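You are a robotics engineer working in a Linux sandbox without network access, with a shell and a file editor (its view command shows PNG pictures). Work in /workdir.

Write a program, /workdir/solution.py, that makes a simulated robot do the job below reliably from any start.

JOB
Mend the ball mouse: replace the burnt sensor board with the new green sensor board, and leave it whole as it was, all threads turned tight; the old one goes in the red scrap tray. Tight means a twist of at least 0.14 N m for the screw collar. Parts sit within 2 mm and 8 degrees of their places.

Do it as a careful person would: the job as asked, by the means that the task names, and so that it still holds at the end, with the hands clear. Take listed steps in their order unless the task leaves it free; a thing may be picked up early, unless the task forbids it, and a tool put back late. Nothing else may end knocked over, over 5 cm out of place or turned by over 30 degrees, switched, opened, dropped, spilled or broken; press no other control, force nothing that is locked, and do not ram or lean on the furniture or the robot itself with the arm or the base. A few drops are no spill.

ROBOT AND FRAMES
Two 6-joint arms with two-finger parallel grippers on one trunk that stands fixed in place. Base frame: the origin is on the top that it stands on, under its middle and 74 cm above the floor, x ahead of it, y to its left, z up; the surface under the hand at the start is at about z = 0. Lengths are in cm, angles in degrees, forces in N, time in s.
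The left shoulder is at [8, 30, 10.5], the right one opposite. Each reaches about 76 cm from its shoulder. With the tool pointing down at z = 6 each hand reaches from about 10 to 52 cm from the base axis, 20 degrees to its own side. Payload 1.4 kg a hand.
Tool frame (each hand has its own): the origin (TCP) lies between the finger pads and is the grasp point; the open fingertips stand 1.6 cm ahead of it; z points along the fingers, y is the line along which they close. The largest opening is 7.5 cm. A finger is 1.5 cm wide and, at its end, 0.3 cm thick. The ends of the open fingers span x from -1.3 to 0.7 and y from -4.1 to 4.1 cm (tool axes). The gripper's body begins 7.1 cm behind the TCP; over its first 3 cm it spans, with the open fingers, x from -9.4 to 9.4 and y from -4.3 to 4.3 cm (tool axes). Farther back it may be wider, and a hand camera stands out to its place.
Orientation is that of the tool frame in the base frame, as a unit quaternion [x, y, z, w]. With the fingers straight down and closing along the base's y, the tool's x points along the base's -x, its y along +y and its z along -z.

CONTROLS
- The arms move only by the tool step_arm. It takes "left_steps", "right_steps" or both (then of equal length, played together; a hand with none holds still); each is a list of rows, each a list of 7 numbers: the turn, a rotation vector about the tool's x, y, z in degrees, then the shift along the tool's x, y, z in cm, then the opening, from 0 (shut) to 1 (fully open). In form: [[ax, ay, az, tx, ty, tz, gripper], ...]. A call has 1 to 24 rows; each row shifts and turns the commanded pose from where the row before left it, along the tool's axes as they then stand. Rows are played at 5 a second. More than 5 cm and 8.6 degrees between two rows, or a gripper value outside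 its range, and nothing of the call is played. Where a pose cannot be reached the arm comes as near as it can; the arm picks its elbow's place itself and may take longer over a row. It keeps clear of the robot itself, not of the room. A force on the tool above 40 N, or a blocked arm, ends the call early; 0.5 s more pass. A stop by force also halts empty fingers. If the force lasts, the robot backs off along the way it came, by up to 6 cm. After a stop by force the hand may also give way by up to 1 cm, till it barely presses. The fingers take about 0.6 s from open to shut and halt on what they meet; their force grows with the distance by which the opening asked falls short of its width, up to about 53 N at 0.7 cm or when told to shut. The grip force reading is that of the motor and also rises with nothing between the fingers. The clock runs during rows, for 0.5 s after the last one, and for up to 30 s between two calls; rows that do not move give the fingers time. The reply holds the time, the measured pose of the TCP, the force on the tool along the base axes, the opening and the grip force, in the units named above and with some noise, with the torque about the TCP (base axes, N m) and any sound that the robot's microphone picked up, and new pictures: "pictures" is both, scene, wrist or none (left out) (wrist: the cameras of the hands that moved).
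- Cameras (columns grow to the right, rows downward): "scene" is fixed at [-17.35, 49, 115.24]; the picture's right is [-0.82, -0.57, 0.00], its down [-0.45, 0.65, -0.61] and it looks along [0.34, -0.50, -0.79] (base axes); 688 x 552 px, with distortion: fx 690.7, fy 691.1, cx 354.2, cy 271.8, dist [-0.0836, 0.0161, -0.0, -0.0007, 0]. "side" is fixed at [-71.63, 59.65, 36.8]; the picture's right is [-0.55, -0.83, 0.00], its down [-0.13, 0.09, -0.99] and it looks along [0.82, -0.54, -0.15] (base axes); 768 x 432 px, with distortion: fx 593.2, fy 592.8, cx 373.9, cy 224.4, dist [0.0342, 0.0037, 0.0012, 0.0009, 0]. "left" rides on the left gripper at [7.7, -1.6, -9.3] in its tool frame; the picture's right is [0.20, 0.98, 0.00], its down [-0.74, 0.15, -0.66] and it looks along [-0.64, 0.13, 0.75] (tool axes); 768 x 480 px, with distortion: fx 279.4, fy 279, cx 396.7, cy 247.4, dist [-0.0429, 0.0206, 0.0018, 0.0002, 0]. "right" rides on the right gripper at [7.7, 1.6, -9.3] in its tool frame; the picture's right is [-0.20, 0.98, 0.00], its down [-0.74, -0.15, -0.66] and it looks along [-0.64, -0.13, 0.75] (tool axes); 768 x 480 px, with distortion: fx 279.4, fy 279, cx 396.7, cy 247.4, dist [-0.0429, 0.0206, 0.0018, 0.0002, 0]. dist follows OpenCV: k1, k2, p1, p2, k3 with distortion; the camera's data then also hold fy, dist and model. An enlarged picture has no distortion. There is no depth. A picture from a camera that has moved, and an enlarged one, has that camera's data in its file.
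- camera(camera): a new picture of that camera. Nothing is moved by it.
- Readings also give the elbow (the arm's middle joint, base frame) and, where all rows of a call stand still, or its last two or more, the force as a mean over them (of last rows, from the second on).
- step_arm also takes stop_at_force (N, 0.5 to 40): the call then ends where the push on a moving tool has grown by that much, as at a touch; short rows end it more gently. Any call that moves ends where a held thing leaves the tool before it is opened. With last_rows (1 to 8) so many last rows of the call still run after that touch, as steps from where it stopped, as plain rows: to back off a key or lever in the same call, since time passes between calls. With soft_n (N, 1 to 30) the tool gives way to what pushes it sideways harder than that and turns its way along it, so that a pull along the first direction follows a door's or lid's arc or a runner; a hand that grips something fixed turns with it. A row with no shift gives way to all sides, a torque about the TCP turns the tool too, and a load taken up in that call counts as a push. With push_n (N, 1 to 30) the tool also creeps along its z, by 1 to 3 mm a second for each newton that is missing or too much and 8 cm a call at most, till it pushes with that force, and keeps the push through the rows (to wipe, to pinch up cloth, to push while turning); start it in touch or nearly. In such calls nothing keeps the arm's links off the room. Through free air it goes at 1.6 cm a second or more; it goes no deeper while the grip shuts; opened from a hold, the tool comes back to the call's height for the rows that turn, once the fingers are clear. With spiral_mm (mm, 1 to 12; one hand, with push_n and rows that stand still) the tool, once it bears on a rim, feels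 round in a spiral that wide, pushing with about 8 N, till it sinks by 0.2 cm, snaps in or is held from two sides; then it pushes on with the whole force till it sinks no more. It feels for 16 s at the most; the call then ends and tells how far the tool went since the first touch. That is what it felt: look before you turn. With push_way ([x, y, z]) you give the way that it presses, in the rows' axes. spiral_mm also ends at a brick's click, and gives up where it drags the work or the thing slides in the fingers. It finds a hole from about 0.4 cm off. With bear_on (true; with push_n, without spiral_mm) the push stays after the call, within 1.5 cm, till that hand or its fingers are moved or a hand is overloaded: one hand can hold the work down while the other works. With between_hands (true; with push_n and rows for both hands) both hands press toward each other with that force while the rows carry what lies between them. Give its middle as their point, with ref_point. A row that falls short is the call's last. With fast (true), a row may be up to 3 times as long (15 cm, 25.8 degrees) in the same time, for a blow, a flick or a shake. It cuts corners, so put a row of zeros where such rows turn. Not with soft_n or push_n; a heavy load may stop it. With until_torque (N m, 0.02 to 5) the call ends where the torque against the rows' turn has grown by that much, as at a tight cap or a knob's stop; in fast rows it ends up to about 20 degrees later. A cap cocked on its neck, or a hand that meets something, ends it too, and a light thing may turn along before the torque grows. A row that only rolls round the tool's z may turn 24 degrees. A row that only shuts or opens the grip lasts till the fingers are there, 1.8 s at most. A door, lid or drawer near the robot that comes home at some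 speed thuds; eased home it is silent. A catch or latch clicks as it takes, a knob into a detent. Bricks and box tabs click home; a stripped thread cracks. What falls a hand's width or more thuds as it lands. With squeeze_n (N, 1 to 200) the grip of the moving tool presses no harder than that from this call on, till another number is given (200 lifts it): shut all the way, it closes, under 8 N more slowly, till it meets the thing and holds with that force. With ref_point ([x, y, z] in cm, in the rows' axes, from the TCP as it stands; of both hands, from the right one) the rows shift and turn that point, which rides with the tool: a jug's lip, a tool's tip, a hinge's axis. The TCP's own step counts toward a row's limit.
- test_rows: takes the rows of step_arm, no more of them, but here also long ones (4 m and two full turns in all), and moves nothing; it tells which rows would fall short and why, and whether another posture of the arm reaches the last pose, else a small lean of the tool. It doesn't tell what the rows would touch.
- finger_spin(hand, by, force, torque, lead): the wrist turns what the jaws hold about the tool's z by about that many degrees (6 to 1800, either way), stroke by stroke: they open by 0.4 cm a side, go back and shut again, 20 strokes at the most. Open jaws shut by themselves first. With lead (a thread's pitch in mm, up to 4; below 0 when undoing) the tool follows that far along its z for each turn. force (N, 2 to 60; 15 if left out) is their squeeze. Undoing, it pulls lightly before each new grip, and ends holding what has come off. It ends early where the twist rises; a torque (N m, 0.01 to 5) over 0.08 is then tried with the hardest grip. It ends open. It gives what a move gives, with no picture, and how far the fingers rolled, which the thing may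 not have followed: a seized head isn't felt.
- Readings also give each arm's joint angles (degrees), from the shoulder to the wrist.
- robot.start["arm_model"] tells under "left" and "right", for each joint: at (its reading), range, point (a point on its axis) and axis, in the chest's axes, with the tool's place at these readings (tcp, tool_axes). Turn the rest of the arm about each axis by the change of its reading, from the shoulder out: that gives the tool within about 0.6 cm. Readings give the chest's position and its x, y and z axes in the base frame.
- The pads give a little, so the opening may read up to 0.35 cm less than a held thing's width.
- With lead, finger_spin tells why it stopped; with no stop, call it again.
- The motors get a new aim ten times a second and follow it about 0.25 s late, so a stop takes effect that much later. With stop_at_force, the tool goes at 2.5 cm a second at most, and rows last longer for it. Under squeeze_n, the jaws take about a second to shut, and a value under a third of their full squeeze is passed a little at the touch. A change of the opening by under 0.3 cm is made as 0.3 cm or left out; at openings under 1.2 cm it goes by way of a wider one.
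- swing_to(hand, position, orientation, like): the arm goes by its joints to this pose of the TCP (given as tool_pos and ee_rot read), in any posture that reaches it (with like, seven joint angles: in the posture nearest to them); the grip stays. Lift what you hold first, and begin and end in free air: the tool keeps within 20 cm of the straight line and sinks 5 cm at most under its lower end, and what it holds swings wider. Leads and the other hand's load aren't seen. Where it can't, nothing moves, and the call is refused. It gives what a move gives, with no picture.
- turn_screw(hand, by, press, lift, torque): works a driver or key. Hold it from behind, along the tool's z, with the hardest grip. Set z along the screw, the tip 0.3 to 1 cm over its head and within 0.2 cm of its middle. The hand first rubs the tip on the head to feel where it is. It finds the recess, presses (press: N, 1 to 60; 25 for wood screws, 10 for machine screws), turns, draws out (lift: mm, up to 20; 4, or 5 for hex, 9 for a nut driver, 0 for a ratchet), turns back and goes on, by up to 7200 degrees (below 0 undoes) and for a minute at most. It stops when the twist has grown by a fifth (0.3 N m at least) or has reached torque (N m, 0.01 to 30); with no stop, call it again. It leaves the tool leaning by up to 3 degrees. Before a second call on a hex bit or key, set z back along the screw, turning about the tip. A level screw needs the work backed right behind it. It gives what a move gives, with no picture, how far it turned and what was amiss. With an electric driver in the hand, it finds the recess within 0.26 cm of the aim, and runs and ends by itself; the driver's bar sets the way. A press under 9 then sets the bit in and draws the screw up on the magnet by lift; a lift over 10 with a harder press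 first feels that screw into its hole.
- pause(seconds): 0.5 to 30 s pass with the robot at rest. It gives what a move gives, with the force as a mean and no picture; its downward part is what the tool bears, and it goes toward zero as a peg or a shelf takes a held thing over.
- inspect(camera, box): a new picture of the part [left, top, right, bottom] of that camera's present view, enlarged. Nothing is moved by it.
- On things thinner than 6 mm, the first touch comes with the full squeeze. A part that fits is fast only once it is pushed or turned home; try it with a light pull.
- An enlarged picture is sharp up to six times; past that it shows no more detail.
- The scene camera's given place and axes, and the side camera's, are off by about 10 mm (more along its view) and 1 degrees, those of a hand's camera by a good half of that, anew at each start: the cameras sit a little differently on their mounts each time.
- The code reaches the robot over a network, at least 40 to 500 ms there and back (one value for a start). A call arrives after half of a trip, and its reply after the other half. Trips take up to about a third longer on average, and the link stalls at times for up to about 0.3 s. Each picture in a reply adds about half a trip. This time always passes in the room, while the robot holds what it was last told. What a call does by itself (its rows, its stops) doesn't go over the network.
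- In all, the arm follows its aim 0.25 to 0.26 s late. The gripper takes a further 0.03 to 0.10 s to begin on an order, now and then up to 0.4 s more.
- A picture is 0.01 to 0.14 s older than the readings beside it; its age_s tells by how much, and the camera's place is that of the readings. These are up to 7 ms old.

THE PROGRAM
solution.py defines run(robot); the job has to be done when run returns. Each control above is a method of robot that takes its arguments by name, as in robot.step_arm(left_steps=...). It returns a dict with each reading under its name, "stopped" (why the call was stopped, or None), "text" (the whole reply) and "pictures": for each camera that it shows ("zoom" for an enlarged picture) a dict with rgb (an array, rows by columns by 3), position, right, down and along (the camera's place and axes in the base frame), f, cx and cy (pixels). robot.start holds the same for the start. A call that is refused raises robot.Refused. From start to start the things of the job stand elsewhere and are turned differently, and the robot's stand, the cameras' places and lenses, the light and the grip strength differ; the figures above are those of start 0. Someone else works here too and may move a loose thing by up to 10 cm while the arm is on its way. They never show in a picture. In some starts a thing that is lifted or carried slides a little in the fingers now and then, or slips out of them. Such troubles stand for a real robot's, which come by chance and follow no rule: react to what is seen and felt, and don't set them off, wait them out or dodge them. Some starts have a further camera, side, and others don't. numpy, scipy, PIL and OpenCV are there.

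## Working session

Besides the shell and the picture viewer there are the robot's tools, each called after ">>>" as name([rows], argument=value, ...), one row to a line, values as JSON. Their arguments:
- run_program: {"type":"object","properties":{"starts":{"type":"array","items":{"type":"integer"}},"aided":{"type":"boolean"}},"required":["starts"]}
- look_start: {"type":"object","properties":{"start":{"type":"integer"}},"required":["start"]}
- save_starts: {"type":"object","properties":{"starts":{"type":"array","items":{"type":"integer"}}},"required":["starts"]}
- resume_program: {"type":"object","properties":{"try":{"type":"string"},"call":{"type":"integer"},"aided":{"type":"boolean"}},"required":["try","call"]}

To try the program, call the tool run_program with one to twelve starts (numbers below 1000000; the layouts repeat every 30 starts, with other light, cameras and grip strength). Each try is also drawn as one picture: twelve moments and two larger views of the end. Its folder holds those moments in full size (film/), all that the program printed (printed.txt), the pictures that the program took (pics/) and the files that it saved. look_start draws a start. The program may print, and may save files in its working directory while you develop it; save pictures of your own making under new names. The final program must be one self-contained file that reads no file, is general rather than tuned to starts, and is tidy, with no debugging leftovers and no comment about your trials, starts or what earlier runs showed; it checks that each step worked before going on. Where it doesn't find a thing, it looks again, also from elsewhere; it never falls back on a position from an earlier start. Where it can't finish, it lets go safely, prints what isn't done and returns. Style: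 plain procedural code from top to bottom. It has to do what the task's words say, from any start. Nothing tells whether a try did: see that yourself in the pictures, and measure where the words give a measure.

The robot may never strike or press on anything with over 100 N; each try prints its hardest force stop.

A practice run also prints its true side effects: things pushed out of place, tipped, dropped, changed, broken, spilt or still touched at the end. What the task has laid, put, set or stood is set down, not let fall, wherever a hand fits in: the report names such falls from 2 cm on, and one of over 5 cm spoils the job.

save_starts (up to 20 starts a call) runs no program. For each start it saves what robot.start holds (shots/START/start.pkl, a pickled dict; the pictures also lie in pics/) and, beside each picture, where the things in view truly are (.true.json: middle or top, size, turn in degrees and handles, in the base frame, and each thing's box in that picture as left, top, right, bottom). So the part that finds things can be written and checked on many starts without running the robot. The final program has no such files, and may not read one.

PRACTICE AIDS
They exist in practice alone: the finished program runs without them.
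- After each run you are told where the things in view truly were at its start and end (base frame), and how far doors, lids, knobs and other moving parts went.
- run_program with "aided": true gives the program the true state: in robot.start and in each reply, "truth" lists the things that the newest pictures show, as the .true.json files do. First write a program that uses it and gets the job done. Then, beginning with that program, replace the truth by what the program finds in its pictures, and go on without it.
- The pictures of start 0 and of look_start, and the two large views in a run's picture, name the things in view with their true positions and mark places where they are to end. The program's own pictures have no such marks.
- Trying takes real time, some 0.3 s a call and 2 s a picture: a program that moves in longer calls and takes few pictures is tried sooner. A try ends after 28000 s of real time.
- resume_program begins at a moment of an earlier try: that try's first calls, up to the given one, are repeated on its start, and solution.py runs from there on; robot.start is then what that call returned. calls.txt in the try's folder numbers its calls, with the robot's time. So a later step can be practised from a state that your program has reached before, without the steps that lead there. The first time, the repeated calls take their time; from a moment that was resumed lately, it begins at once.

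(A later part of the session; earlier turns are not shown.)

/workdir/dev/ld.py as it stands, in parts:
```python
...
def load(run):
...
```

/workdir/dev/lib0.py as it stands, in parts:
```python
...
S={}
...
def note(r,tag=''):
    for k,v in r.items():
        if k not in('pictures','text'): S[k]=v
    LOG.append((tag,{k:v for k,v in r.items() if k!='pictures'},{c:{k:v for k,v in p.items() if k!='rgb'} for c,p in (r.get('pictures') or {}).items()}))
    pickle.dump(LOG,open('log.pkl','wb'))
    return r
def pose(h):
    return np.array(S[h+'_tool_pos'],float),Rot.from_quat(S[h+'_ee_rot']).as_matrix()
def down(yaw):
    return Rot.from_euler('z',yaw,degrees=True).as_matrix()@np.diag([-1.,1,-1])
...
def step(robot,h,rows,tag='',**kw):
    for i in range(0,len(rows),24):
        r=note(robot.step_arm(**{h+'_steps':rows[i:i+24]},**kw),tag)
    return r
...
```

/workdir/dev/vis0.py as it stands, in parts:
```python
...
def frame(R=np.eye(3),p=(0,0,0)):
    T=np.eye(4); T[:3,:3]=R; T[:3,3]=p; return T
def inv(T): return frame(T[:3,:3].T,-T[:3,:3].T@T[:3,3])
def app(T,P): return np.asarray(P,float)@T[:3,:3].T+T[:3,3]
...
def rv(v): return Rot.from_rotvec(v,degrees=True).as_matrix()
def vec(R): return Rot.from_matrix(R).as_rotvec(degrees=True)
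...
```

```bash
cd /workdir; cat dev/ctl0.py dev/e5.py dev/bundle.py dev/ld.py dev/mont.py dev/t3.py
```

```text
MOUNT={}; CORR={}
def toolT(h): return frame(pose(h)[1],pose(h)[0])
def nominal(h):
    s=1 if h=='right' else -1
    return frame(Rot.from_matrix(np.array([[-.2*s,.98,0],[-.74,-.15*s,-.66],[-.64,-.13*s,.75]]).T).as_matrix(),[7.7,1.6*s,-9.3])
def shot(robot,h,Pc,rad,tag=''):
    c=robot.start['pictures'][h]
    u=proj(c,Pc); s=max(40,rad/Pc[2]*c['f']); s=min(s,240)
    u=np.clip(u,[s*1.6,s],[768-s*1.6,480-s])
    return note(robot.inspect(camera=h,box=[int(u[0]-s*1.6),int(u[1]-s),int(u[0]+s*1.6),int(u[1]+s)]),tag)['pictures']['zoom']
def calibrate(robot,h):
    RM=inv(toolT(h))@camT(note(robot.camera(camera=h),'c')['pictures'][h])
    p=shot(robot,h,inv(RM)[:3,3],4.5,'fing')
    F=fingers_model(S[h+'_finger_gap']); T0=inv(RM)
    T1,s=hunt(p,F,T0,2.5,depths=np.linspace(.85,1.15,9))
    T,q=fit(p,F,T1,(10,5,3),sig=(.3,.3,.3,1,1,1),thr=0.08)
    MOUNT[h]=(RM,inv(T)); print('cal',h,s,q,(RM@T)[:3,3])
    CORR[h]=np.eye(4)
def camW(h): return CORR[h]@toolT(h)@MOUNT[h][1]
def toolW(h): return camW(h)@inv(MOUNT[h][1])
def see_plate(robot,h,B,span=4,M=None):
    M=M or PLATE
    p=shot(robot,h,app(inv(camW(h))@B,[0,0,1.5]),9,'plate')
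    rt=camT(p)@inv(MOUNT[h][0]); T0=inv(CORR[h]@rt@MOUNT[h][1])@B
    T0,s=hunt(p,M,T0,span)
    T,q=fit(p,M,T0,(20,10,5,3),thr=0.02)
    CORR[h]=B@inv(T)@inv(rt@MOUNT[h][1])
    print('plate s %.2f q %.2f'%(s,q),'rot',vec(CORR[h][:3,:3]),'d',toolW(h)[:3,3]-toolT(h)[:3,3],'tool',toolW(h)[:3,3]-B[:3,3],toolW(h)[:2,2]*57.3)
def move(robot,h,p,R,g,n=1,**kw):
    T=inv(CORR[h])@frame(R,p)
    return goto(robot,h,T[:3,3],T[:3,:3],g,n=n,**kw)
def scene_zoom(robot,P,rad,cam='scene'):
    c=robot.start['pictures'][cam]; C=app(inv(camT(c)),P); u=proj(c,C); s=rad/C[2]*c['f']
    H,W=c['rgb'].shape[:2]
    return note(robot.inspect(camera=cam,box=[int(max(0,u[0]-s)),int(max(0,u[1]-s)),int(min(W,u[0]+s)),int(min(H,u[1]+s))]),cam)
def show(r,h):
    print('   ',r['stopped'],{k:v for k,v in r.items() if k.startswith(h) and k[len(h)+1:] in('tool_pos','force','ft_torque','finger_gap','gripper_force')},[l for l in r['text'].split('\n') if not l.startswith(('left','right','chest'))])
def views(robot,h,B,c,yaw,z,rad,tag,g=1,plate=True,yaws=(0,-50,50)):
    for dy in yaws:
        move(robot,h,[c[0],c[1],z],down(yaw+dy),g)
        if plate: see_plate(robot,h,B,1.5)
        shot(robot,h,app(inv(camW(h)),c),rad,tag)
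    print([t for t in S['truth'] if t['name'] not in SEEN]); SEEN.update(t['name'] for t in S['truth'])
SEEN=set()
def radial(P): return np.degrees(np.arctan2(P[1]-30,P[0]-6))
def setdown(robot,h,P,z,g,tag):
    y=radial(P)
    move(robot,h,[P[0],P[1],z+7],down(y),0)
    move(robot,h,[P[0],P[1],z+1.2],down(y),0,n=2)
    shot(robot,h,app(inv(MOUNT[h][1]),[0,0,1]),5,tag+'_held')
    for k in range(9):
        r=step(robot,h,[[0,0,0,0,0,.1,0]]*2); print('down %.2f'%(toolW(h)[2,3]-z),np.array(S[h+'_force']))
    step(robot,h,[[0]*6+[g]])
    shot(robot,h,app(inv(MOUNT[h][1]),[0,0,1]),5,tag+'_open')
    move(robot,h,[P[0],P[1],z+7],down(y),g)
def run(robot):
    note(robot.start); SEEN.update(truth())
    T=truth(); b=np.array(T['mouse base']['centre']); b[2]=0; B=frame(p=b); ringp=np.array(T['ball ring']['centre'])
    h='left'; sy=30
    yaw=radial(b)
    calibrate(robot,h)
    goto(robot,h,[30,sy*0.7,15],down(yaw),1)
    move(robot,h,b+[0,0,13],down(yaw),1)
    see_plate(robot,h,B)
    move(robot,h,b+[0,0,11],down(yaw-90),1,n=1)
    see_plate(robot,h,B,1)
    for k in range(5):
        move(robot,h,b+[0,0,4.6+k*.1],down(yaw-90),1,n=2)
        see_plate(robot,h,B,1)
        r=step(robot,h,[[0]*6+[0]],squeeze_n=30)
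        r=step(robot,h,[[0,0,-7.5,0,0,-.2*7.5/360,0]]*(24 if k<4 else 12))
        if k<4:
            r=step(robot,h,[[0]*6+[1]]+[[0,0,15,0,0,0,1]]*12)
            see_plate(robot,h,B,1)
    for z in (6,8,10,12.5):
        move(robot,h,b+[0,0,z],down(yaw),0); see_plate(robot,h,B,1); scene_zoom(robot,b+[0,0,6],9)
    setdown(robot,h,[16,12],2.9,1,'collar')
    move(robot,h,[16,12,13],down(radial([16,12])),1)
    views(robot,h,B,b+[0,0,4.5],yaw,11,5,'m_ball')
    move(robot,h,b+[0,0,7.6],down(yaw),.7,n=2)
    r=step(robot,h,[[0]*6+[0]],squeeze_n=15); show(r,h)
    move(robot,h,b+[0,0,11],down(yaw),0)
    setdown(robot,h,ringp,2.7,.7,'ball')
    views(robot,h,B,b+[0,0,3.5],yaw,9.5,4,'m_seat')
    z0,z1=2.3,6.0
    move(robot,h,b+[0,0,z1-.5],down(yaw),1,n=2)
    r=step(robot,h,[[0]*6+[0]],squeeze_n=20); show(r,h)
    move(robot,h,b+[0,0,z1+3],down(yaw),0); shot(robot,h,app(inv(MOUNT[h][1]),[0,0,3]),5,'seat_up')
    move(robot,h,b+[0,0,11],down(yaw),0)
    setdown(robot,h,[32,27],z1-.5-z0,1,'seat')
    views(robot,h,B,b+[0,0,3.3],yaw,7.5,3,'m_lens')
    z0,z1=3.5,4.5
    move(robot,h,b+[0,0,8],down(-90),.45,n=1); see_plate(robot,h,B,1)
    move(robot,h,b+[0,0,z0+1.85],down(-90),.45,n=2); see_plate(robot,h,B,1); shot(robot,h,app(inv(MOUNT[h][1]),[0,0,1.5]),3,'lens_pre')
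    r=step(robot,h,[[0]*6+[0]],squeeze_n=15); show(r,h)
    move(robot,h,b+[0,0,z0+3.5],down(-90),0); shot(robot,h,app(inv(MOUNT[h][1]),[0,0,2]),3,'lens_up')
    move(robot,h,b+[0,0,10],down(-90),0)
    setdown(robot,h,[23,31],1.85,.45,'lens')
    views(robot,h,B,b+[0,0,3],yaw,7,3,'m_burnt')
    z0,z1=3.3,4.2
    move(robot,h,b+[0,0,8],down(-90),.35,n=1); see_plate(robot,h,B,1)
    move(robot,h,b+[0,0,z0+2.0],down(-90),.35,n=2); see_plate(robot,h,B,1); shot(robot,h,app(inv(MOUNT[h][1]),[0,0,1.5]),3,'burnt_pre')
    r=step(robot,h,[[0]*6+[0]],squeeze_n=15); show(r,h)
    move(robot,h,b+[0,0,z0+3.5],down(-90),0); shot(robot,h,app(inv(MOUNT[h][1]),[0,0,2]),3,'burnt_up')
    move(robot,h,b+[0,0,10],down(-90),0)
    setdown(robot,h,[35,-8],2.0,.35,'burnt')
    views(robot,h,B,b+[0,0,2.6],yaw,6.5,3,'m_bare',yaws=(0,-40,-80,40,80))
    scene_zoom(robot,b+[0,0,2],6,'side')
    move(robot,h,b+[0,0,12],down(yaw),1)
    for P,z,rad,tag in(([32,27,2],7.5,4,'t_seat'),([23,31,.5],4,2,'t_lens'),([16,12,3],10,5,'t_collar')):
        move(robot,h,[P[0],P[1],12],down(radial(P)),1)
        views(robot,h,B,np.array(P),radial(P),z,rad,tag,plate=False)
        move(robot,h,[P[0],P[1],12],down(radial(P)),1)
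    move(robot,h,[30,35,14],down(0),1)
    scene_zoom(robot,b+[0,0,2],6,'side')
from vis0 import *
from scipy.optimize import least_squares
from scipy.sparse import lil_matrix
def sd_poly(Q,pts):
    E=ConvexHull(Q).equations; return (pts@E[:,:2].T+E[:,2]).max(1)
def bundle(build,g,free,views,reaches=(6,4,3),thr=0.03,gw=1.0):
    """views: list of [p,Tco,others]"""
    g=dict(g); g0=dict(g)
    for reach in reaches:
        M=build(g); obs=[]
        for p,T,others in views:
            P,N,W,I=samples(p,M,T,others); uv=proj(p,app(T,P)); off,gg=seek(p,uv,N,W,reach); k=gg>thr
            obs.append(((uv+N*off[:,None])[k],I[k]))
        def rview(M,j,x):
            p,T,_=views[j]; T=nudge(T,x,np.zeros(3)); tg,I=obs[j]; r=np.zeros(len(I))
            for i in np.unique(I): r[I==i]=sd_poly(proj(p,app(T,M['edges'][i][1])),tg[I==i])
            return r
        X=np.zeros((len(views),6)); v=np.array([g[k] for k in free]); v0=np.array([g0[k] for k in free])
        for it in range(4):
            Ms=[build({**g,**dict(zip(free,v+e*1e-3))}) for e in np.vstack([np.zeros(len(v)),np.eye(len(v))])]
            n=len(v)+X.size; A=np.zeros((n,n)); b=np.zeros(n); rs=[]
            for j in range(len(views)):
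                r=rview(Ms[0],j,X[j]); rs.append(r)
                J=np.stack([(rview(m,j,X[j])-r)/1e-3 for m in Ms[1:]]+[(rview(Ms[0],j,X[j]+e*1e-3)-r)/1e-3 for e in np.eye(6)],1)
                w=1/(1+(r/max(.5,reach/5))**2); ix=np.r_[np.arange(len(v)),len(v)+6*j+np.arange(6)]
                A[np.ix_(ix,ix)]+=J.T@(J*w[:,None]); b[ix]+=J.T@(w*r)
            pr=np.r_[np.full(len(v),gw*25.),np.full(X.size,1.)]; A+=np.diag(pr); b+=pr*np.r_[v-v0,X.ravel()]
            d=-np.linalg.solve(A,b); v=v+d[:len(v)]; X+=d[len(v):].reshape(-1,6)
        g.update(zip(free,map(float,v)))
        for j,vw in enumerate(views): vw[1]=nudge(vw[1],X[j],np.zeros(3))
    sd=np.sqrt(np.diag(np.linalg.inv(A)))[:len(v)]*.5
    print(' '.join(f'{k}={g[k]:.3f}({s:.3f})' for k,s in zip(free,sd)))
    allI=np.concatenate([o[1] for o in obs]); allr=np.concatenate(rs)
    print('per edge n/median/mad:',[(int(i),int((allI==i).sum()),round(float(np.median(allr[allI==i])),2),round(float(np.median(np.abs(allr[allI==i]))),2)) for i in np.unique(allI)])
    return g
def overlay(p,M,T,name,others=(),scale=1,thr=.03):
    P,N,W,I=samples(p,M,T,others); uv=proj(p,app(T,P)); off,gg=seek(p,uv,N,W,3)
    draw(p,dict(uv=uv,tgt=uv,good=(np.abs(off)<1.2)&(gg>thr)),name,scale)
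def toolT(S,h): return frame(Rot.from_quat(S[h+'_ee_rot']).as_matrix(),S[h+'_tool_pos'])
import pickle,glob,json,os,numpy as np
from PIL import Image
np.set_printoptions(precision=3,suppress=True,linewidth=170)
def load(run):
    run=glob.glob(f'/workdir/runs/{int(run):03d}_*')[0]
    L=pickle.load(open(run+'/log.pkl','rb'))
    fs=sorted(glob.glob(run+'/pics/*.png')); used=set(); out=[]; S={}
    for tag,r,pics in L:
        S={**S,**r}
        for c,p in pics.items():
            f=[f for f in fs if f.endswith('_'+c+'.png') and f not in used][0]; used.add(f)
            p=dict(p); p['file']=f; p['tag']=tag; p['S']=S; p['cam']=c
            out.append(p)
    return out
def rgb(p):
    if 'rgb' not in p: p['rgb']=np.array(Image.open(p['file']).convert('RGB'))
    return p
import sys
from PIL import Image, ImageDraw
# usage: mont.py cols width files...
cols=int(sys.argv[1]); w=int(sys.argv[2]); fs=sys.argv[3:]
ims=[]
for f in fs:
    box=None
    if '@' in f: f,b=f.split('@'); box=[int(x) for x in b.split(',')]
    im=Image.open(f).convert('RGB')
    if box: im=im.crop(box)
    im=im.resize((w,int(im.size[1]*w/im.size[0])),Image.LANCZOS)
    ImageDraw.Draw(im).text((3,3),'/'.join(f.split('/')[-3:]).replace('/pics',''),fill=(255,255,0))
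    ims.append(im)
rows=[ims[i:i+cols] for i in range(0,len(ims),cols)]
H=sum(max(i.size[1] for i in r) for r in rows)
W=Image.new('RGB',(w*cols,H)); y=0
for r in rows:
    for k,im in enumerate(r): W.paste(im,(k*w,y))
    y+=max(i.size[1] for i in r)
W.save('/workdir/pics/m.png')
import sys; sys.path.insert(0,'dev')
from ld import *; from bundle import *
BL=(.5,0,-.5); DK=(1/3,1/3,1/3); RED=(-.6,.3,.3)
def build(g):
    col=lathe([(g['r'],g['zb']),(g['r'],g['zs']),(g['rt'],g['zt'])],64)
    return dict(edges=[('hull',box(10,g['b'],g['z0'],g['z1'],g['rr']),BL,0.2),('hull',col,DK,0.2),('hull',ball(1.7,g['bz'],16),RED,.15),('loop',ring(g['rt'],g['zt'],64),(0,0,0),.2),('loop',ring(g['ri'],g['zt'],64),(0,0,0),.2)],
                solids=[planes(col),planes(ball(1.7,g['bz']))],size=10,edge=.03)
g=dict(b=12,z0=.2,z1=1.4,rr=.2,r=2.87,zb=1.6,zs=6.0,rt=2.05,zt=7.5,bz=6.7,ri=1.55)
views=[]
for run,b,sel in ((6,[25.8,1,0],lambda p:p['tag']=='base'),(5,[30.8,1,0],lambda p:p['file'].endswith(('098_zoom.png','008_zoom.png'))),(8,[30.8,1,0],lambda p:p['file'].endswith('018_zoom.png')),(9,[25.8,1,0],lambda p:p['file'].endswith(('005_zoom.png','009_zoom.png')))):
    for p in load(run):
        if sel(p):
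            rgb(p); T=inv(camT(p))@frame(p=b); T,s=hunt(p,PLATE,T,5); T,q=fit(p,PLATE,T,(20,10,5,3),thr=.02); views.append([p,T,()])
g=bundle(build,g,['b','z0','rr','r','zb','zs','rt','zt','bz','ri'],views,(8,5,3,3))
for k,(p,T,o) in enumerate(views):
    E=inv(T)@inv(camT(p)); print(k,vec(E[:3,:3]))
    overlay(p,build(g),T,f'pics/d{k}.png')
```

```bash
cd /workdir; P=runs/012_start23/pics; python dev/mont.py 3 640 $P/{086,089,093,120,123,127,155,158,162}_zoom.png
```

```text
(no output)
```

View /workdir/pics/m.png

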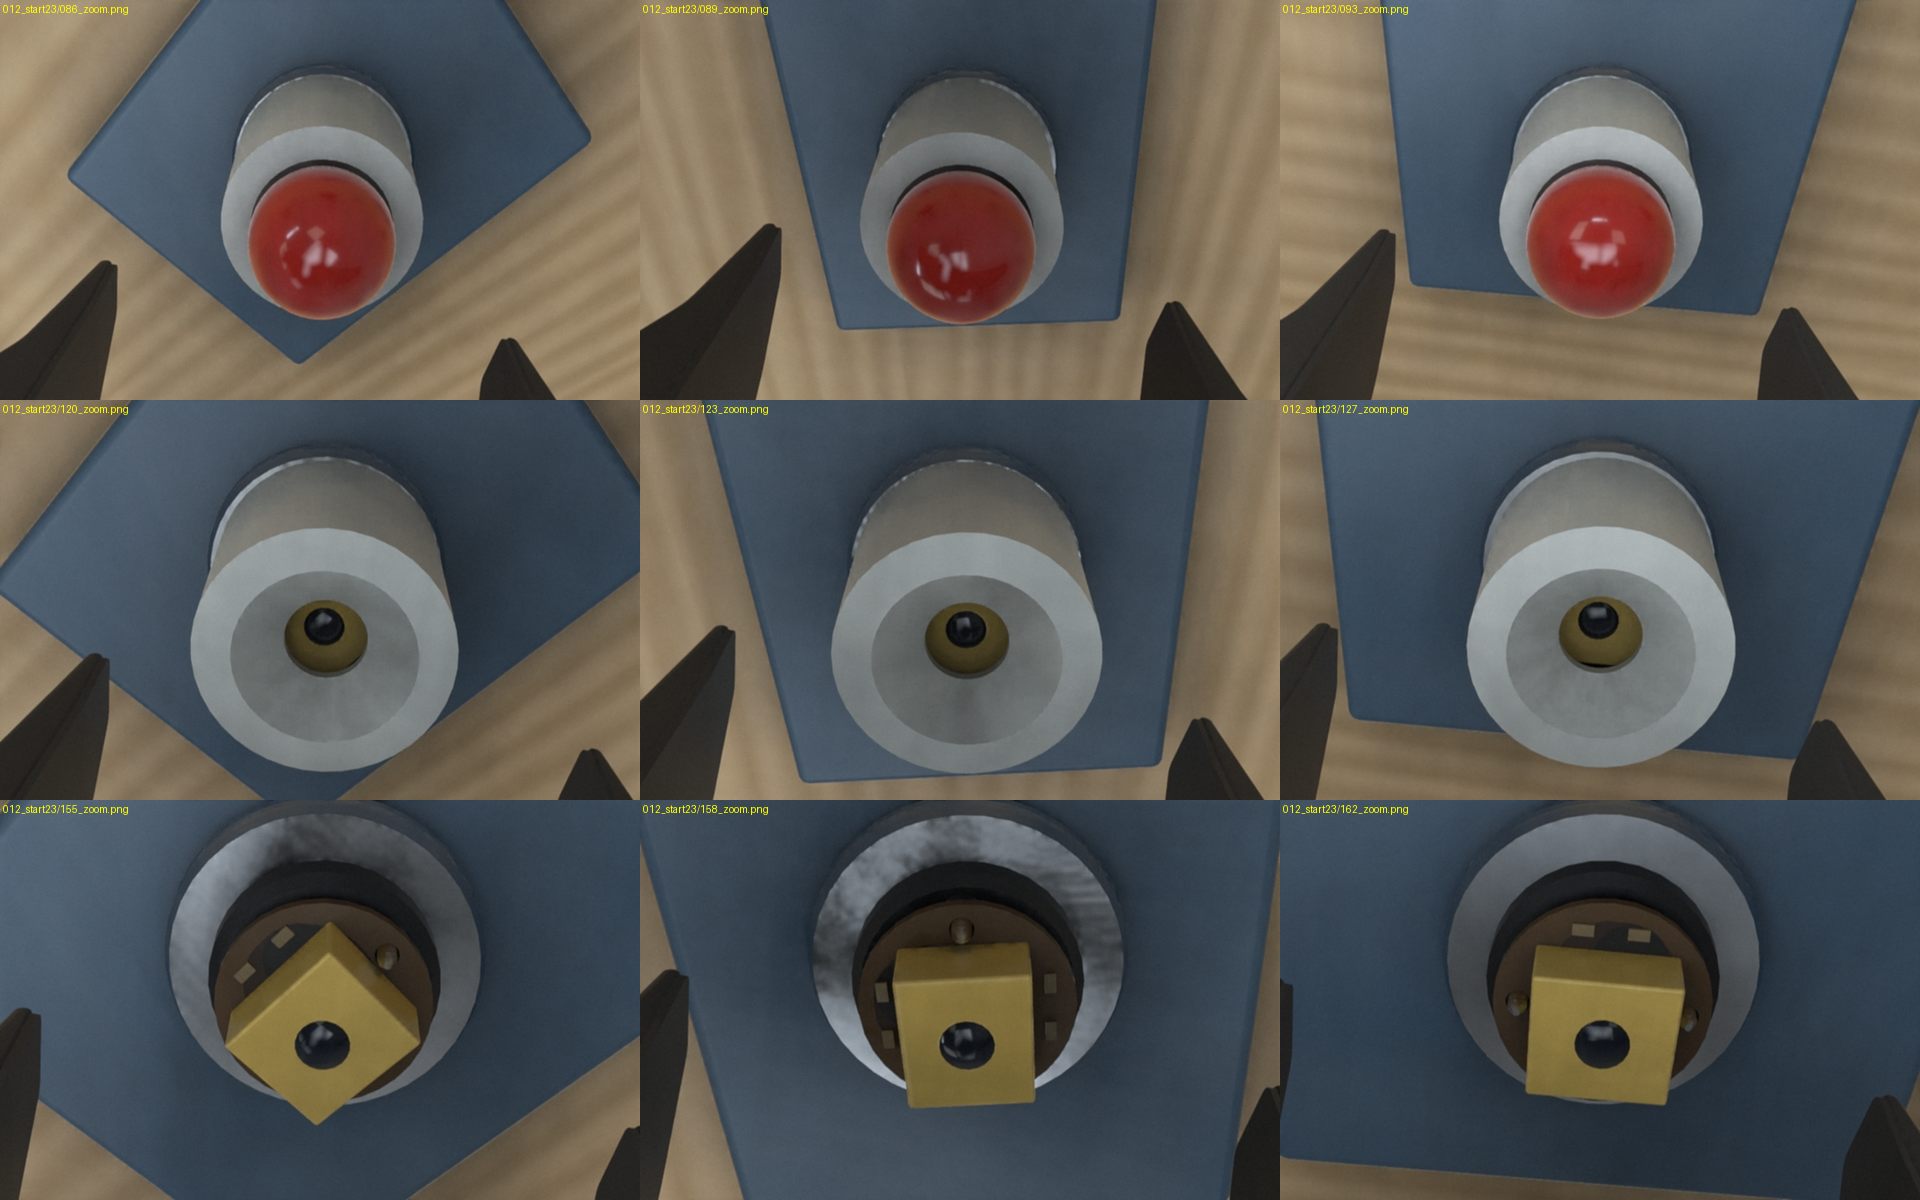

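```bash
cd /workdir; P=runs/012_start23/pics; python dev/mont.py 3 640 $P/{194,197,200,232,235,238,241,244,245}_zoom.png
```

```text
(no output)
```

View /workdir/pics/m.png

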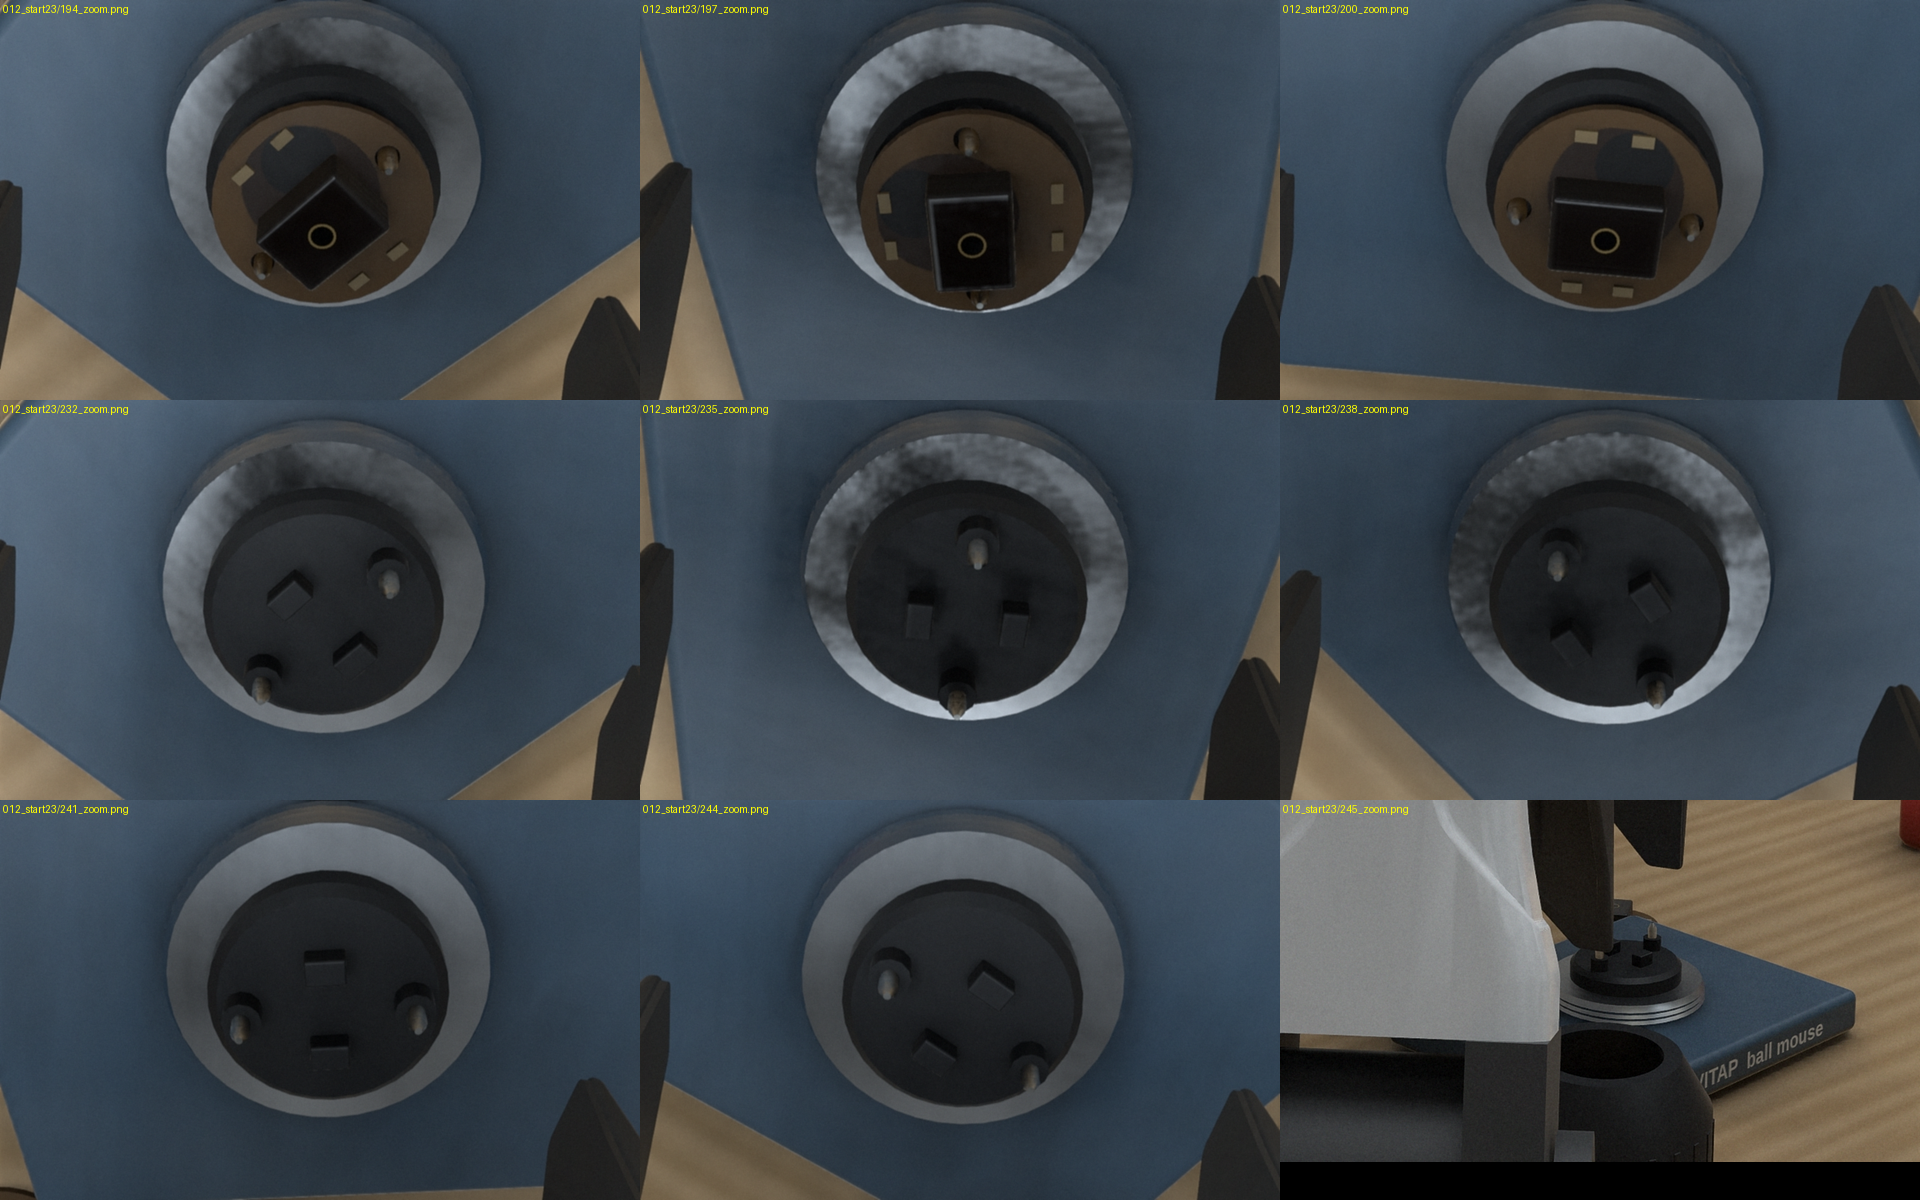

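```bash
cd /workdir; P=runs/012_start23/pics; python dev/mont.py 4 480 $P/{067,080,102,115,133,138,151,168,172,177,189,207,210,215,227,276}_zoom.png
```

```text
(no output)
```

View /workdir/pics/m.png

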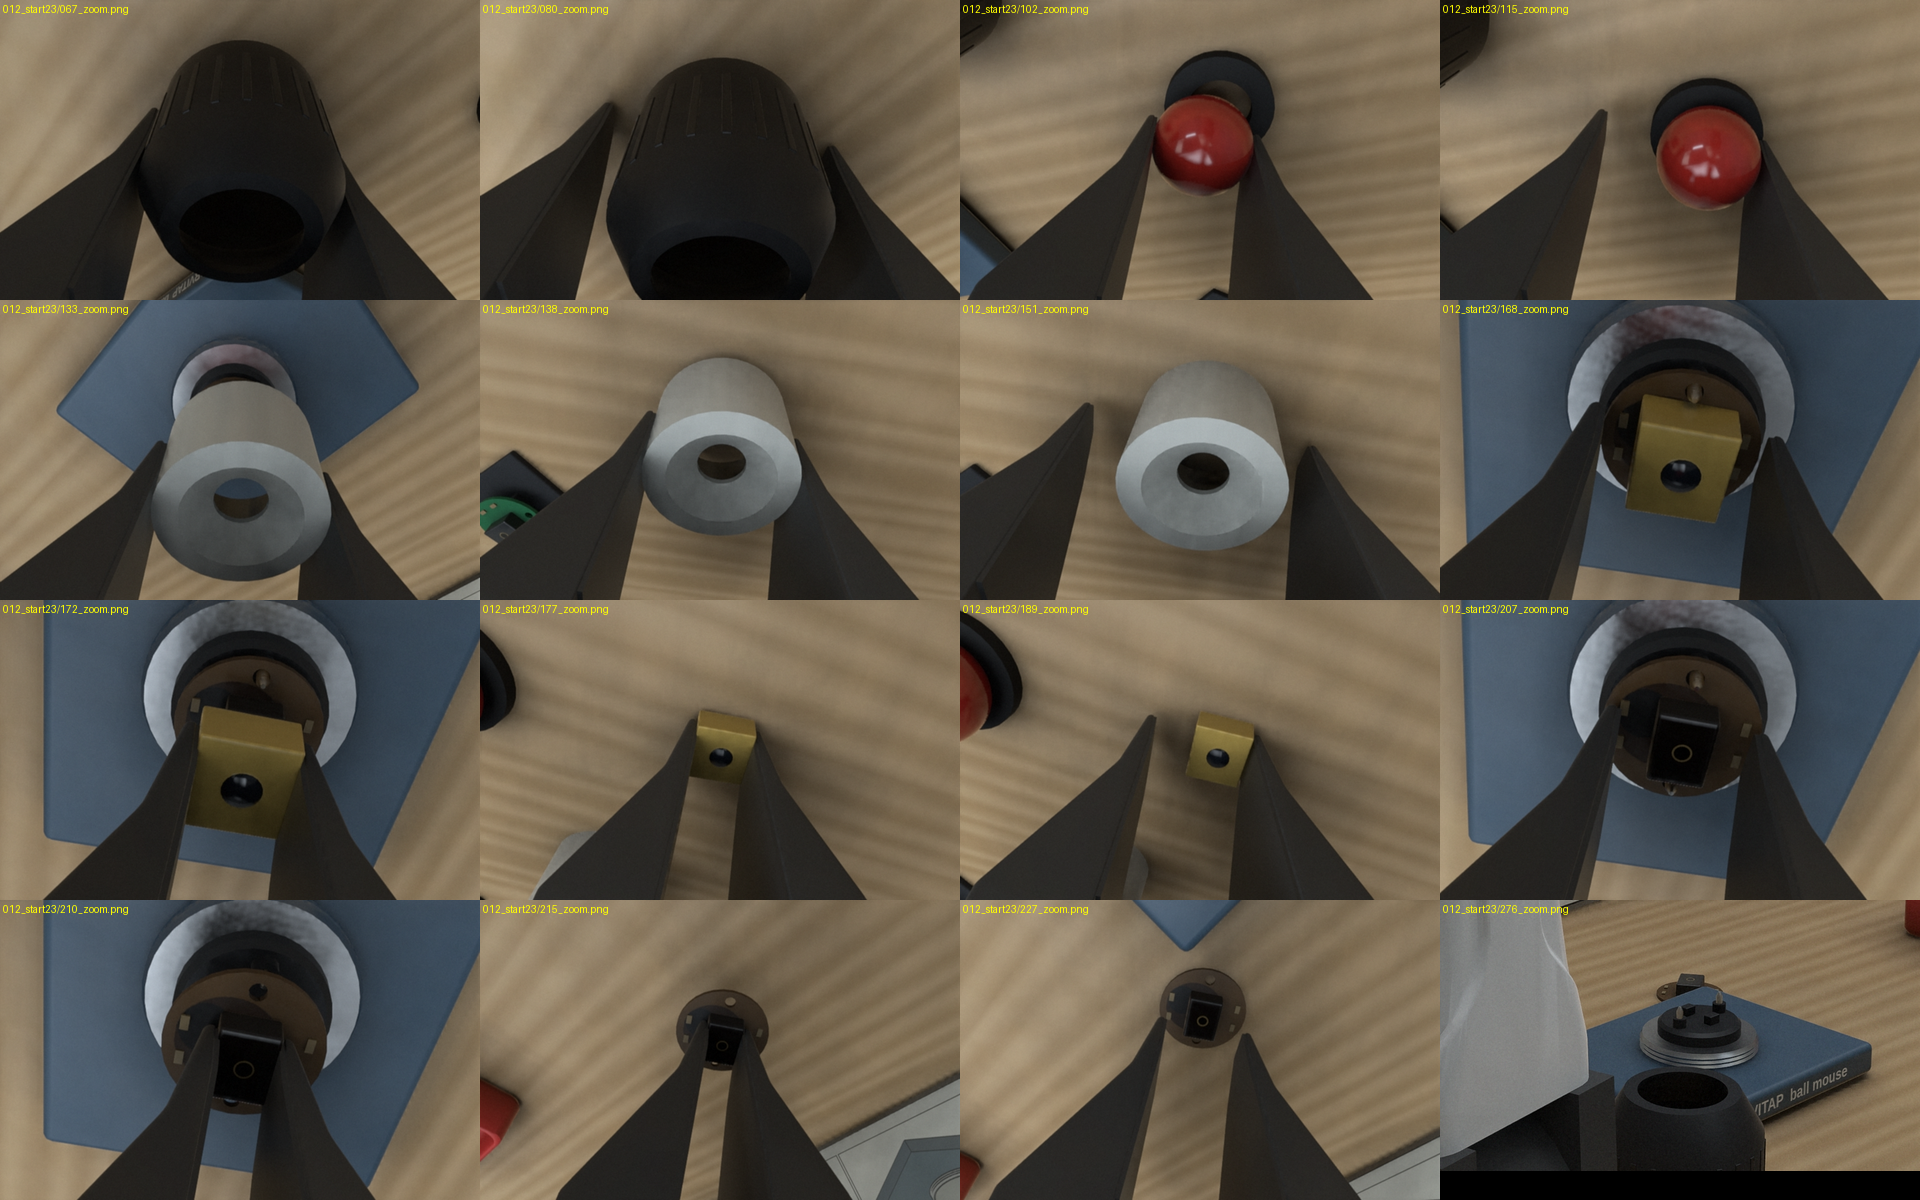

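```bash
cd /workdir; python -c "
import pickle,numpy as np
np.set_printoptions(precision=3,suppress=True,linewidth=170)
s=pickle.load(open('shots/23/start.pkl','rb'))
print(s.keys())
import json
print(s['arm_model']['left'])
print({k:v for k,v in s.items() if k.startswith('left')})
"; head -c 1500 runs/012_start23/calls.txt; P=runs/012_start23/pics; python dev/mont.py 3 640 $P/{250,252,255,259,261,263,268,270,272}_zoom.png
```

```text
dict_keys(['stopped', 'text', 'time', 'left_tool_pos', 'left_ee_rot', 'left_force', 'left_ft_torque', 'left_finger_gap', 'left_gripper_force', 'left_joint angles', 'left_elbow', 'right_tool_pos', 'right_ee_rot', 'right_force', 'right_ft_torque', 'right_finger_gap', 'right_gripper_force', 'right_joint angles', 'right_elbow', 'chest position', 'chest axes', 'pictures', 'arm_model'])
{'at': [0.36, 25.77, 0.0, 76.22, 79.05, 89.74, 0.29], 'range': [[-148.0, 173.0], [-88.0, 118.0], [0.0, 0.0], [2.0, 175.0], [-88.0, 88.0], [2.0, 178.0], [-118.0, 118.0]], 'point': [[6.0, 30.0, -4.09], [8.0, 29.98, 0.0], [8.0, 29.98, 0.0], [19.48, 29.91, 23.78], [44.69, 29.75, 24.56], [48.5, 29.73, 17.09], [44.49, 29.74, 13.63]], 'axis': [[0.0, 0.0, -1.0], [0.0063, 1.0, 0.0], [0.0, 0.0, 0.0], [0.0063, 1.0, 0.0], [0.0063, 1.0, 0.0], [0.9998, -0.0063, -0.0183], [0.0183, 0.0044, 0.9998]], 'slides': [False, False, False, False, False, False, False], 'tcp': [39.85, 29.69, 0.61], 'tool_axes': [[-0.9998, 0.0012, 0.0183], [0.0011, 1.0, -0.0045], [-0.0183, -0.0044, -0.9998]]}
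{'left_tool_pos': [39.84, 29.7, 11.12], 'left_ee_rot': [0.001, 1.0, -0.003, -0.009], 'left_force': [-0.5, 1.0, -0.4], 'left_ft_torque': [-0.04, -0.02, -0.01], 'left_finger_gap': 7.49, 'left_gripper_force': 0.0, 'left_joint angles': [0.4, 25.8, 0.0, 76.2, 79.1, 89.7, 0.3], 'left_elbow': [19.5, 29.92, 34.3]}
1 0.1 s camera
2 0.3 s inspect
3 2.6 s step_arm
4 4.7 s step_arm
5 4.8 s inspect
6 8.4 s step_arm
7 8.5 s inspect
8 9.9 s step_arm
9 10.7 s step_arm
10 10.8 s inspect
11 12.3 s step_arm
12 17.7 s step_arm
13 21.3 s step_arm
14 21.4 s inspect
15 22.3 s step_arm
16 23.2 s step_arm
17 23.4 s inspect
18 24.9 s step_arm
19 30.3 s step_arm
20 33.7 s step_arm
21 33.8 s inspect
22 34.7 s step_arm
23 35.5 s step_arm
24 35.6 s inspect
25 37.3 s step_arm
26 42.8 s step_arm
27 46.4 s step_arm
28 46.5 s inspect
29 47.4 s step_arm
30 48.2 s step_arm
31 48.3 s inspect
32 49.8 s step_arm
33 55.3 s step_arm
34 58.7 s step_arm
35 58.8 s inspect
36 59.7 s step_arm
37 60.5 s step_arm
38 60.6 s inspect
39 62.1 s step_arm
40 65.2 s step_arm
41 66.1 s step_arm
42 66.2 s inspect
43 66.4 s inspect
44 67.4 s step_arm
45 67.5 s inspect
46 67.7 s inspect
47 68.6 s step_arm
48 68.7 s inspect
49 69.0 s inspect
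50 69.9 s step_arm
51 70.0 s inspect
52 70.2 s inspect
53 71.9 s step_arm
54 72.9 s step_arm
55 73.8 s step_arm
56 73.8 s inspect
57 75.0 s step_arm
58 76.0 s step_arm
59 77.0 s step_arm
60 78.0 s step_arm
61 79.0 s step_arm
62 80.0 s step_arm
63 81.0 s step_arm
64 82.1 s step_arm
65 83.1 s step_arm
66 84.1 s step_arm
67 84.2 s inspect
68 85.5 s step_arm
69 86.5 s step_arm
70 88.2 s step_arm
71 88.3 s inspect
72 88.5 s inspect
73 90.7 s step_arm
74 90.8 s inspect
75 91.0 s inspect
76 94.7 s step_arm
77 94.8 s inspect
78 95.0 s inspect
79 97.3 s step_arm
80 98.1 s step_arm
81 100.1 s step_arm
82 101.
```

View /workdir/pics/m.png

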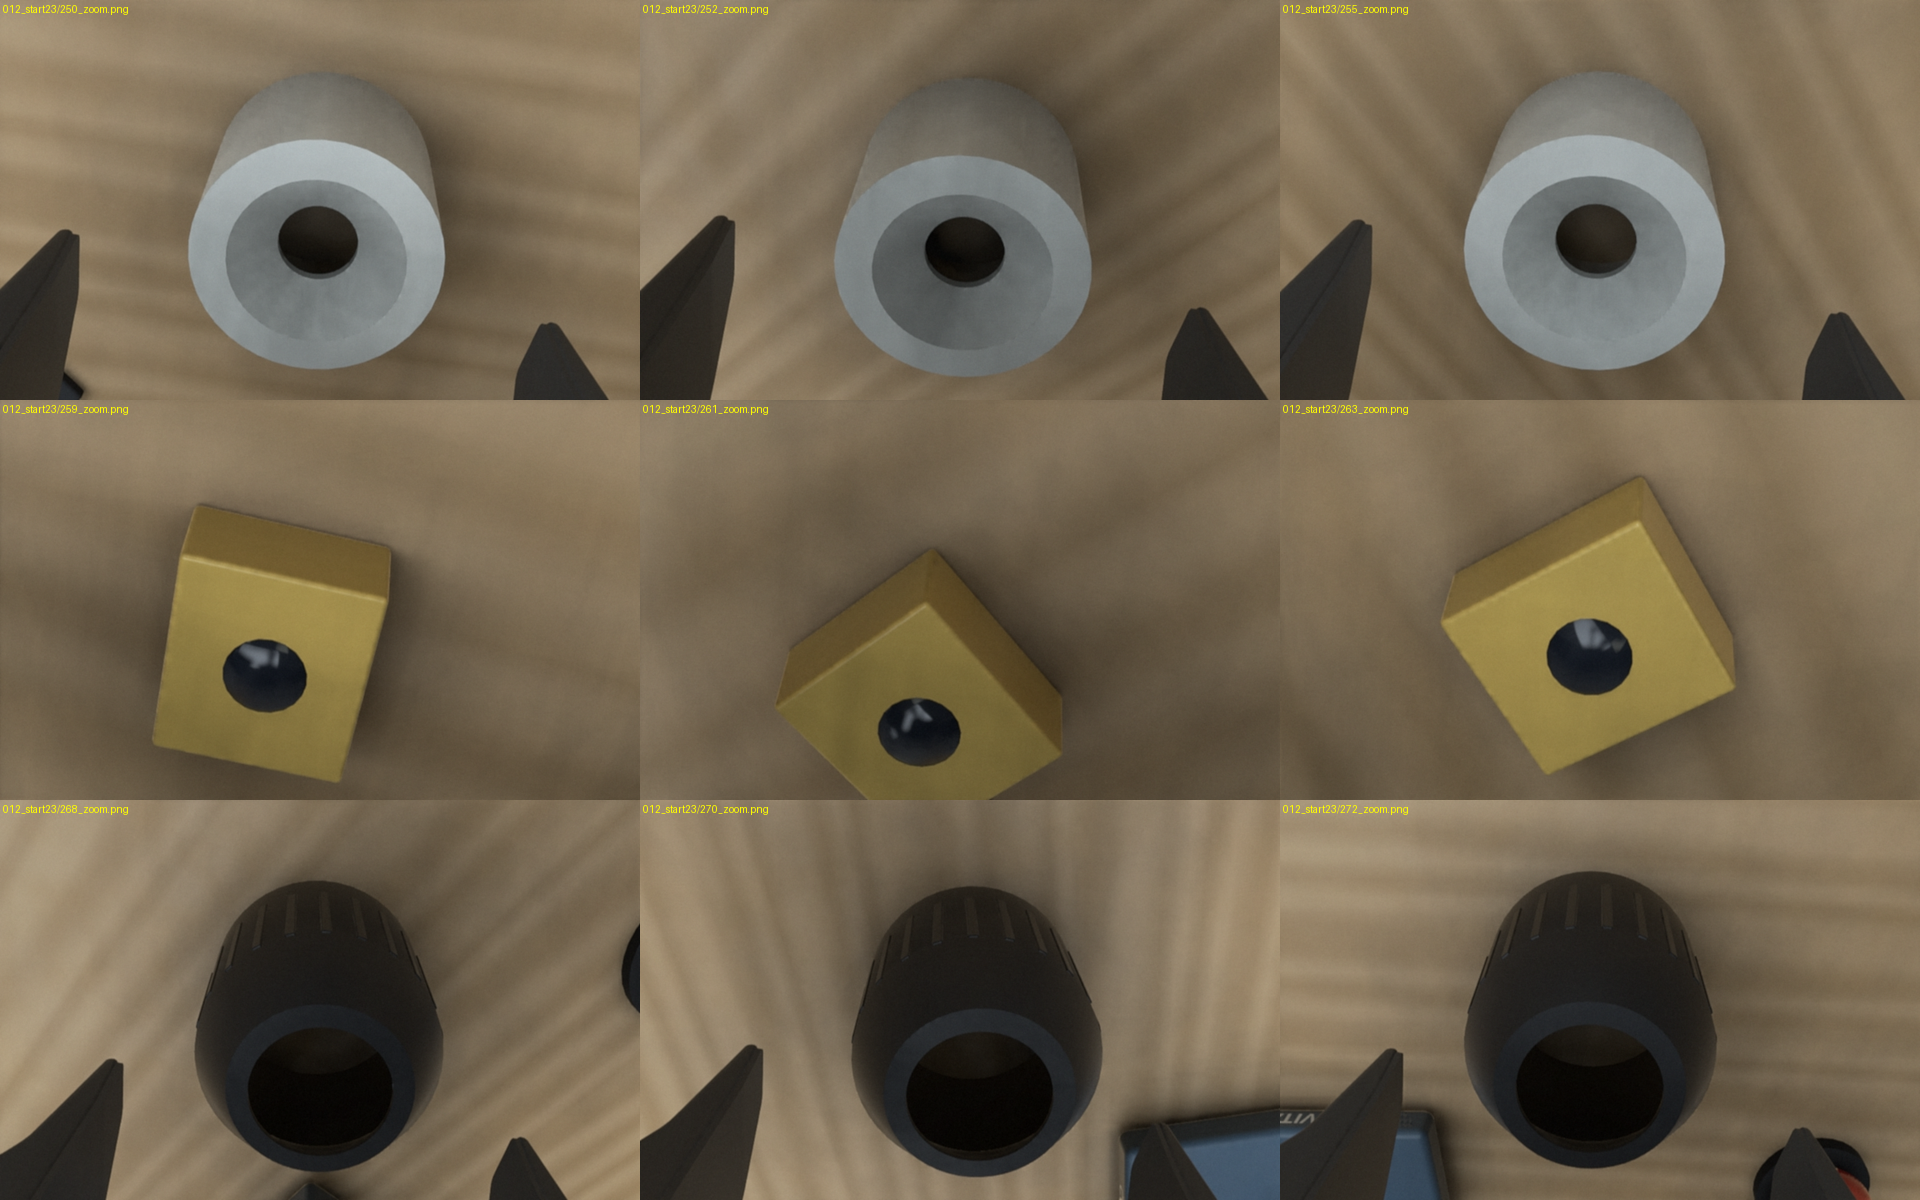

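```bash
cd /workdir; cat > dev/kin0.py <<'EOF'
JOINTS=(0,1,3,4,5,6)
def chain(A,q,base=(0,0,10.5)):
    T=frame(p=base); tw=[]
    for j,a in zip(JOINTS,q):
        ax=np.array(A['axis'][j]); ax=ax/np.linalg.norm(ax); pt=np.array(A['point'][j])
        tw.append((T[:3,:3]@ax,app(T,pt)))
        R=rv(ax*(a-A['at'][j])); T=T@frame(R,pt-R@pt)
    T=T@frame(Rot.from_matrix(np.array(A['tool_axes']).T).as_matrix(),A['tcp'])
    J=np.array([np.r_[w,np.radians(np.cross(w,T[:3,3]-p))] for w,p in tw]).T
    return T,J
def diff(T1,T0): return np.r_[vec(T1[:3,:3]@T0[:3,:3].T),T1[:3,3]-T0[:3,3]]
def ik(A,T,q):
    q=np.array(q,float)
    for i in range(20):
        T0,J=chain(A,q); q=q+np.clip(np.linalg.solve(J,diff(T,T0)),-20,20)
    return q
EOF
cat > dev/e6.py <<'EOF'
def run(robot):
    note(robot.start); h='left'; A=robot.start['arm_model'][h]
    q=lambda: np.array(S[h+'_joint angles'])[list(JOINTS)]
    C=frame(down(-60),[28,16,10]); out=[]
    note(robot.swing_to(hand=h,position=[28,16,10],orientation=list(Rot.from_matrix(C[:3,:3]).as_quat())))
    qc=ik(A,C,q()); print(qc,q())
    def go(dq,tag):
        nonlocal qc
        D=inv(chain(A,qc)[0])@chain(A,qc+dq)[0]; qc=qc+dq
        step(robot,h,[[*map(float,vec(D[:3,:3])),*map(float,D[:3,3]),1]])
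        out.append((tag,qc.copy(),q(),frame(pose(h)[1],pose(h)[0]),S[h+'_force'],S[h+'_ft_torque']))
    for j in range(6):
        s=.1 if j<3 else .3
        for sg,n in((1,10),(-1,20),(1,10)):
            for i in range(n): go(np.eye(6)[j]*sg*s,j)
    rng=np.random.default_rng(0)
    for i in range(40): go(rng.normal(size=6)*[.4,.4,.4,1,1,1],6)
    pickle.dump((A,out),open('fr.pkl','wb'))
EOF
cat dev/lib0.py dev/vis0.py dev/kin0.py dev/e6.py > solution.py
```

```text
(no output)
```

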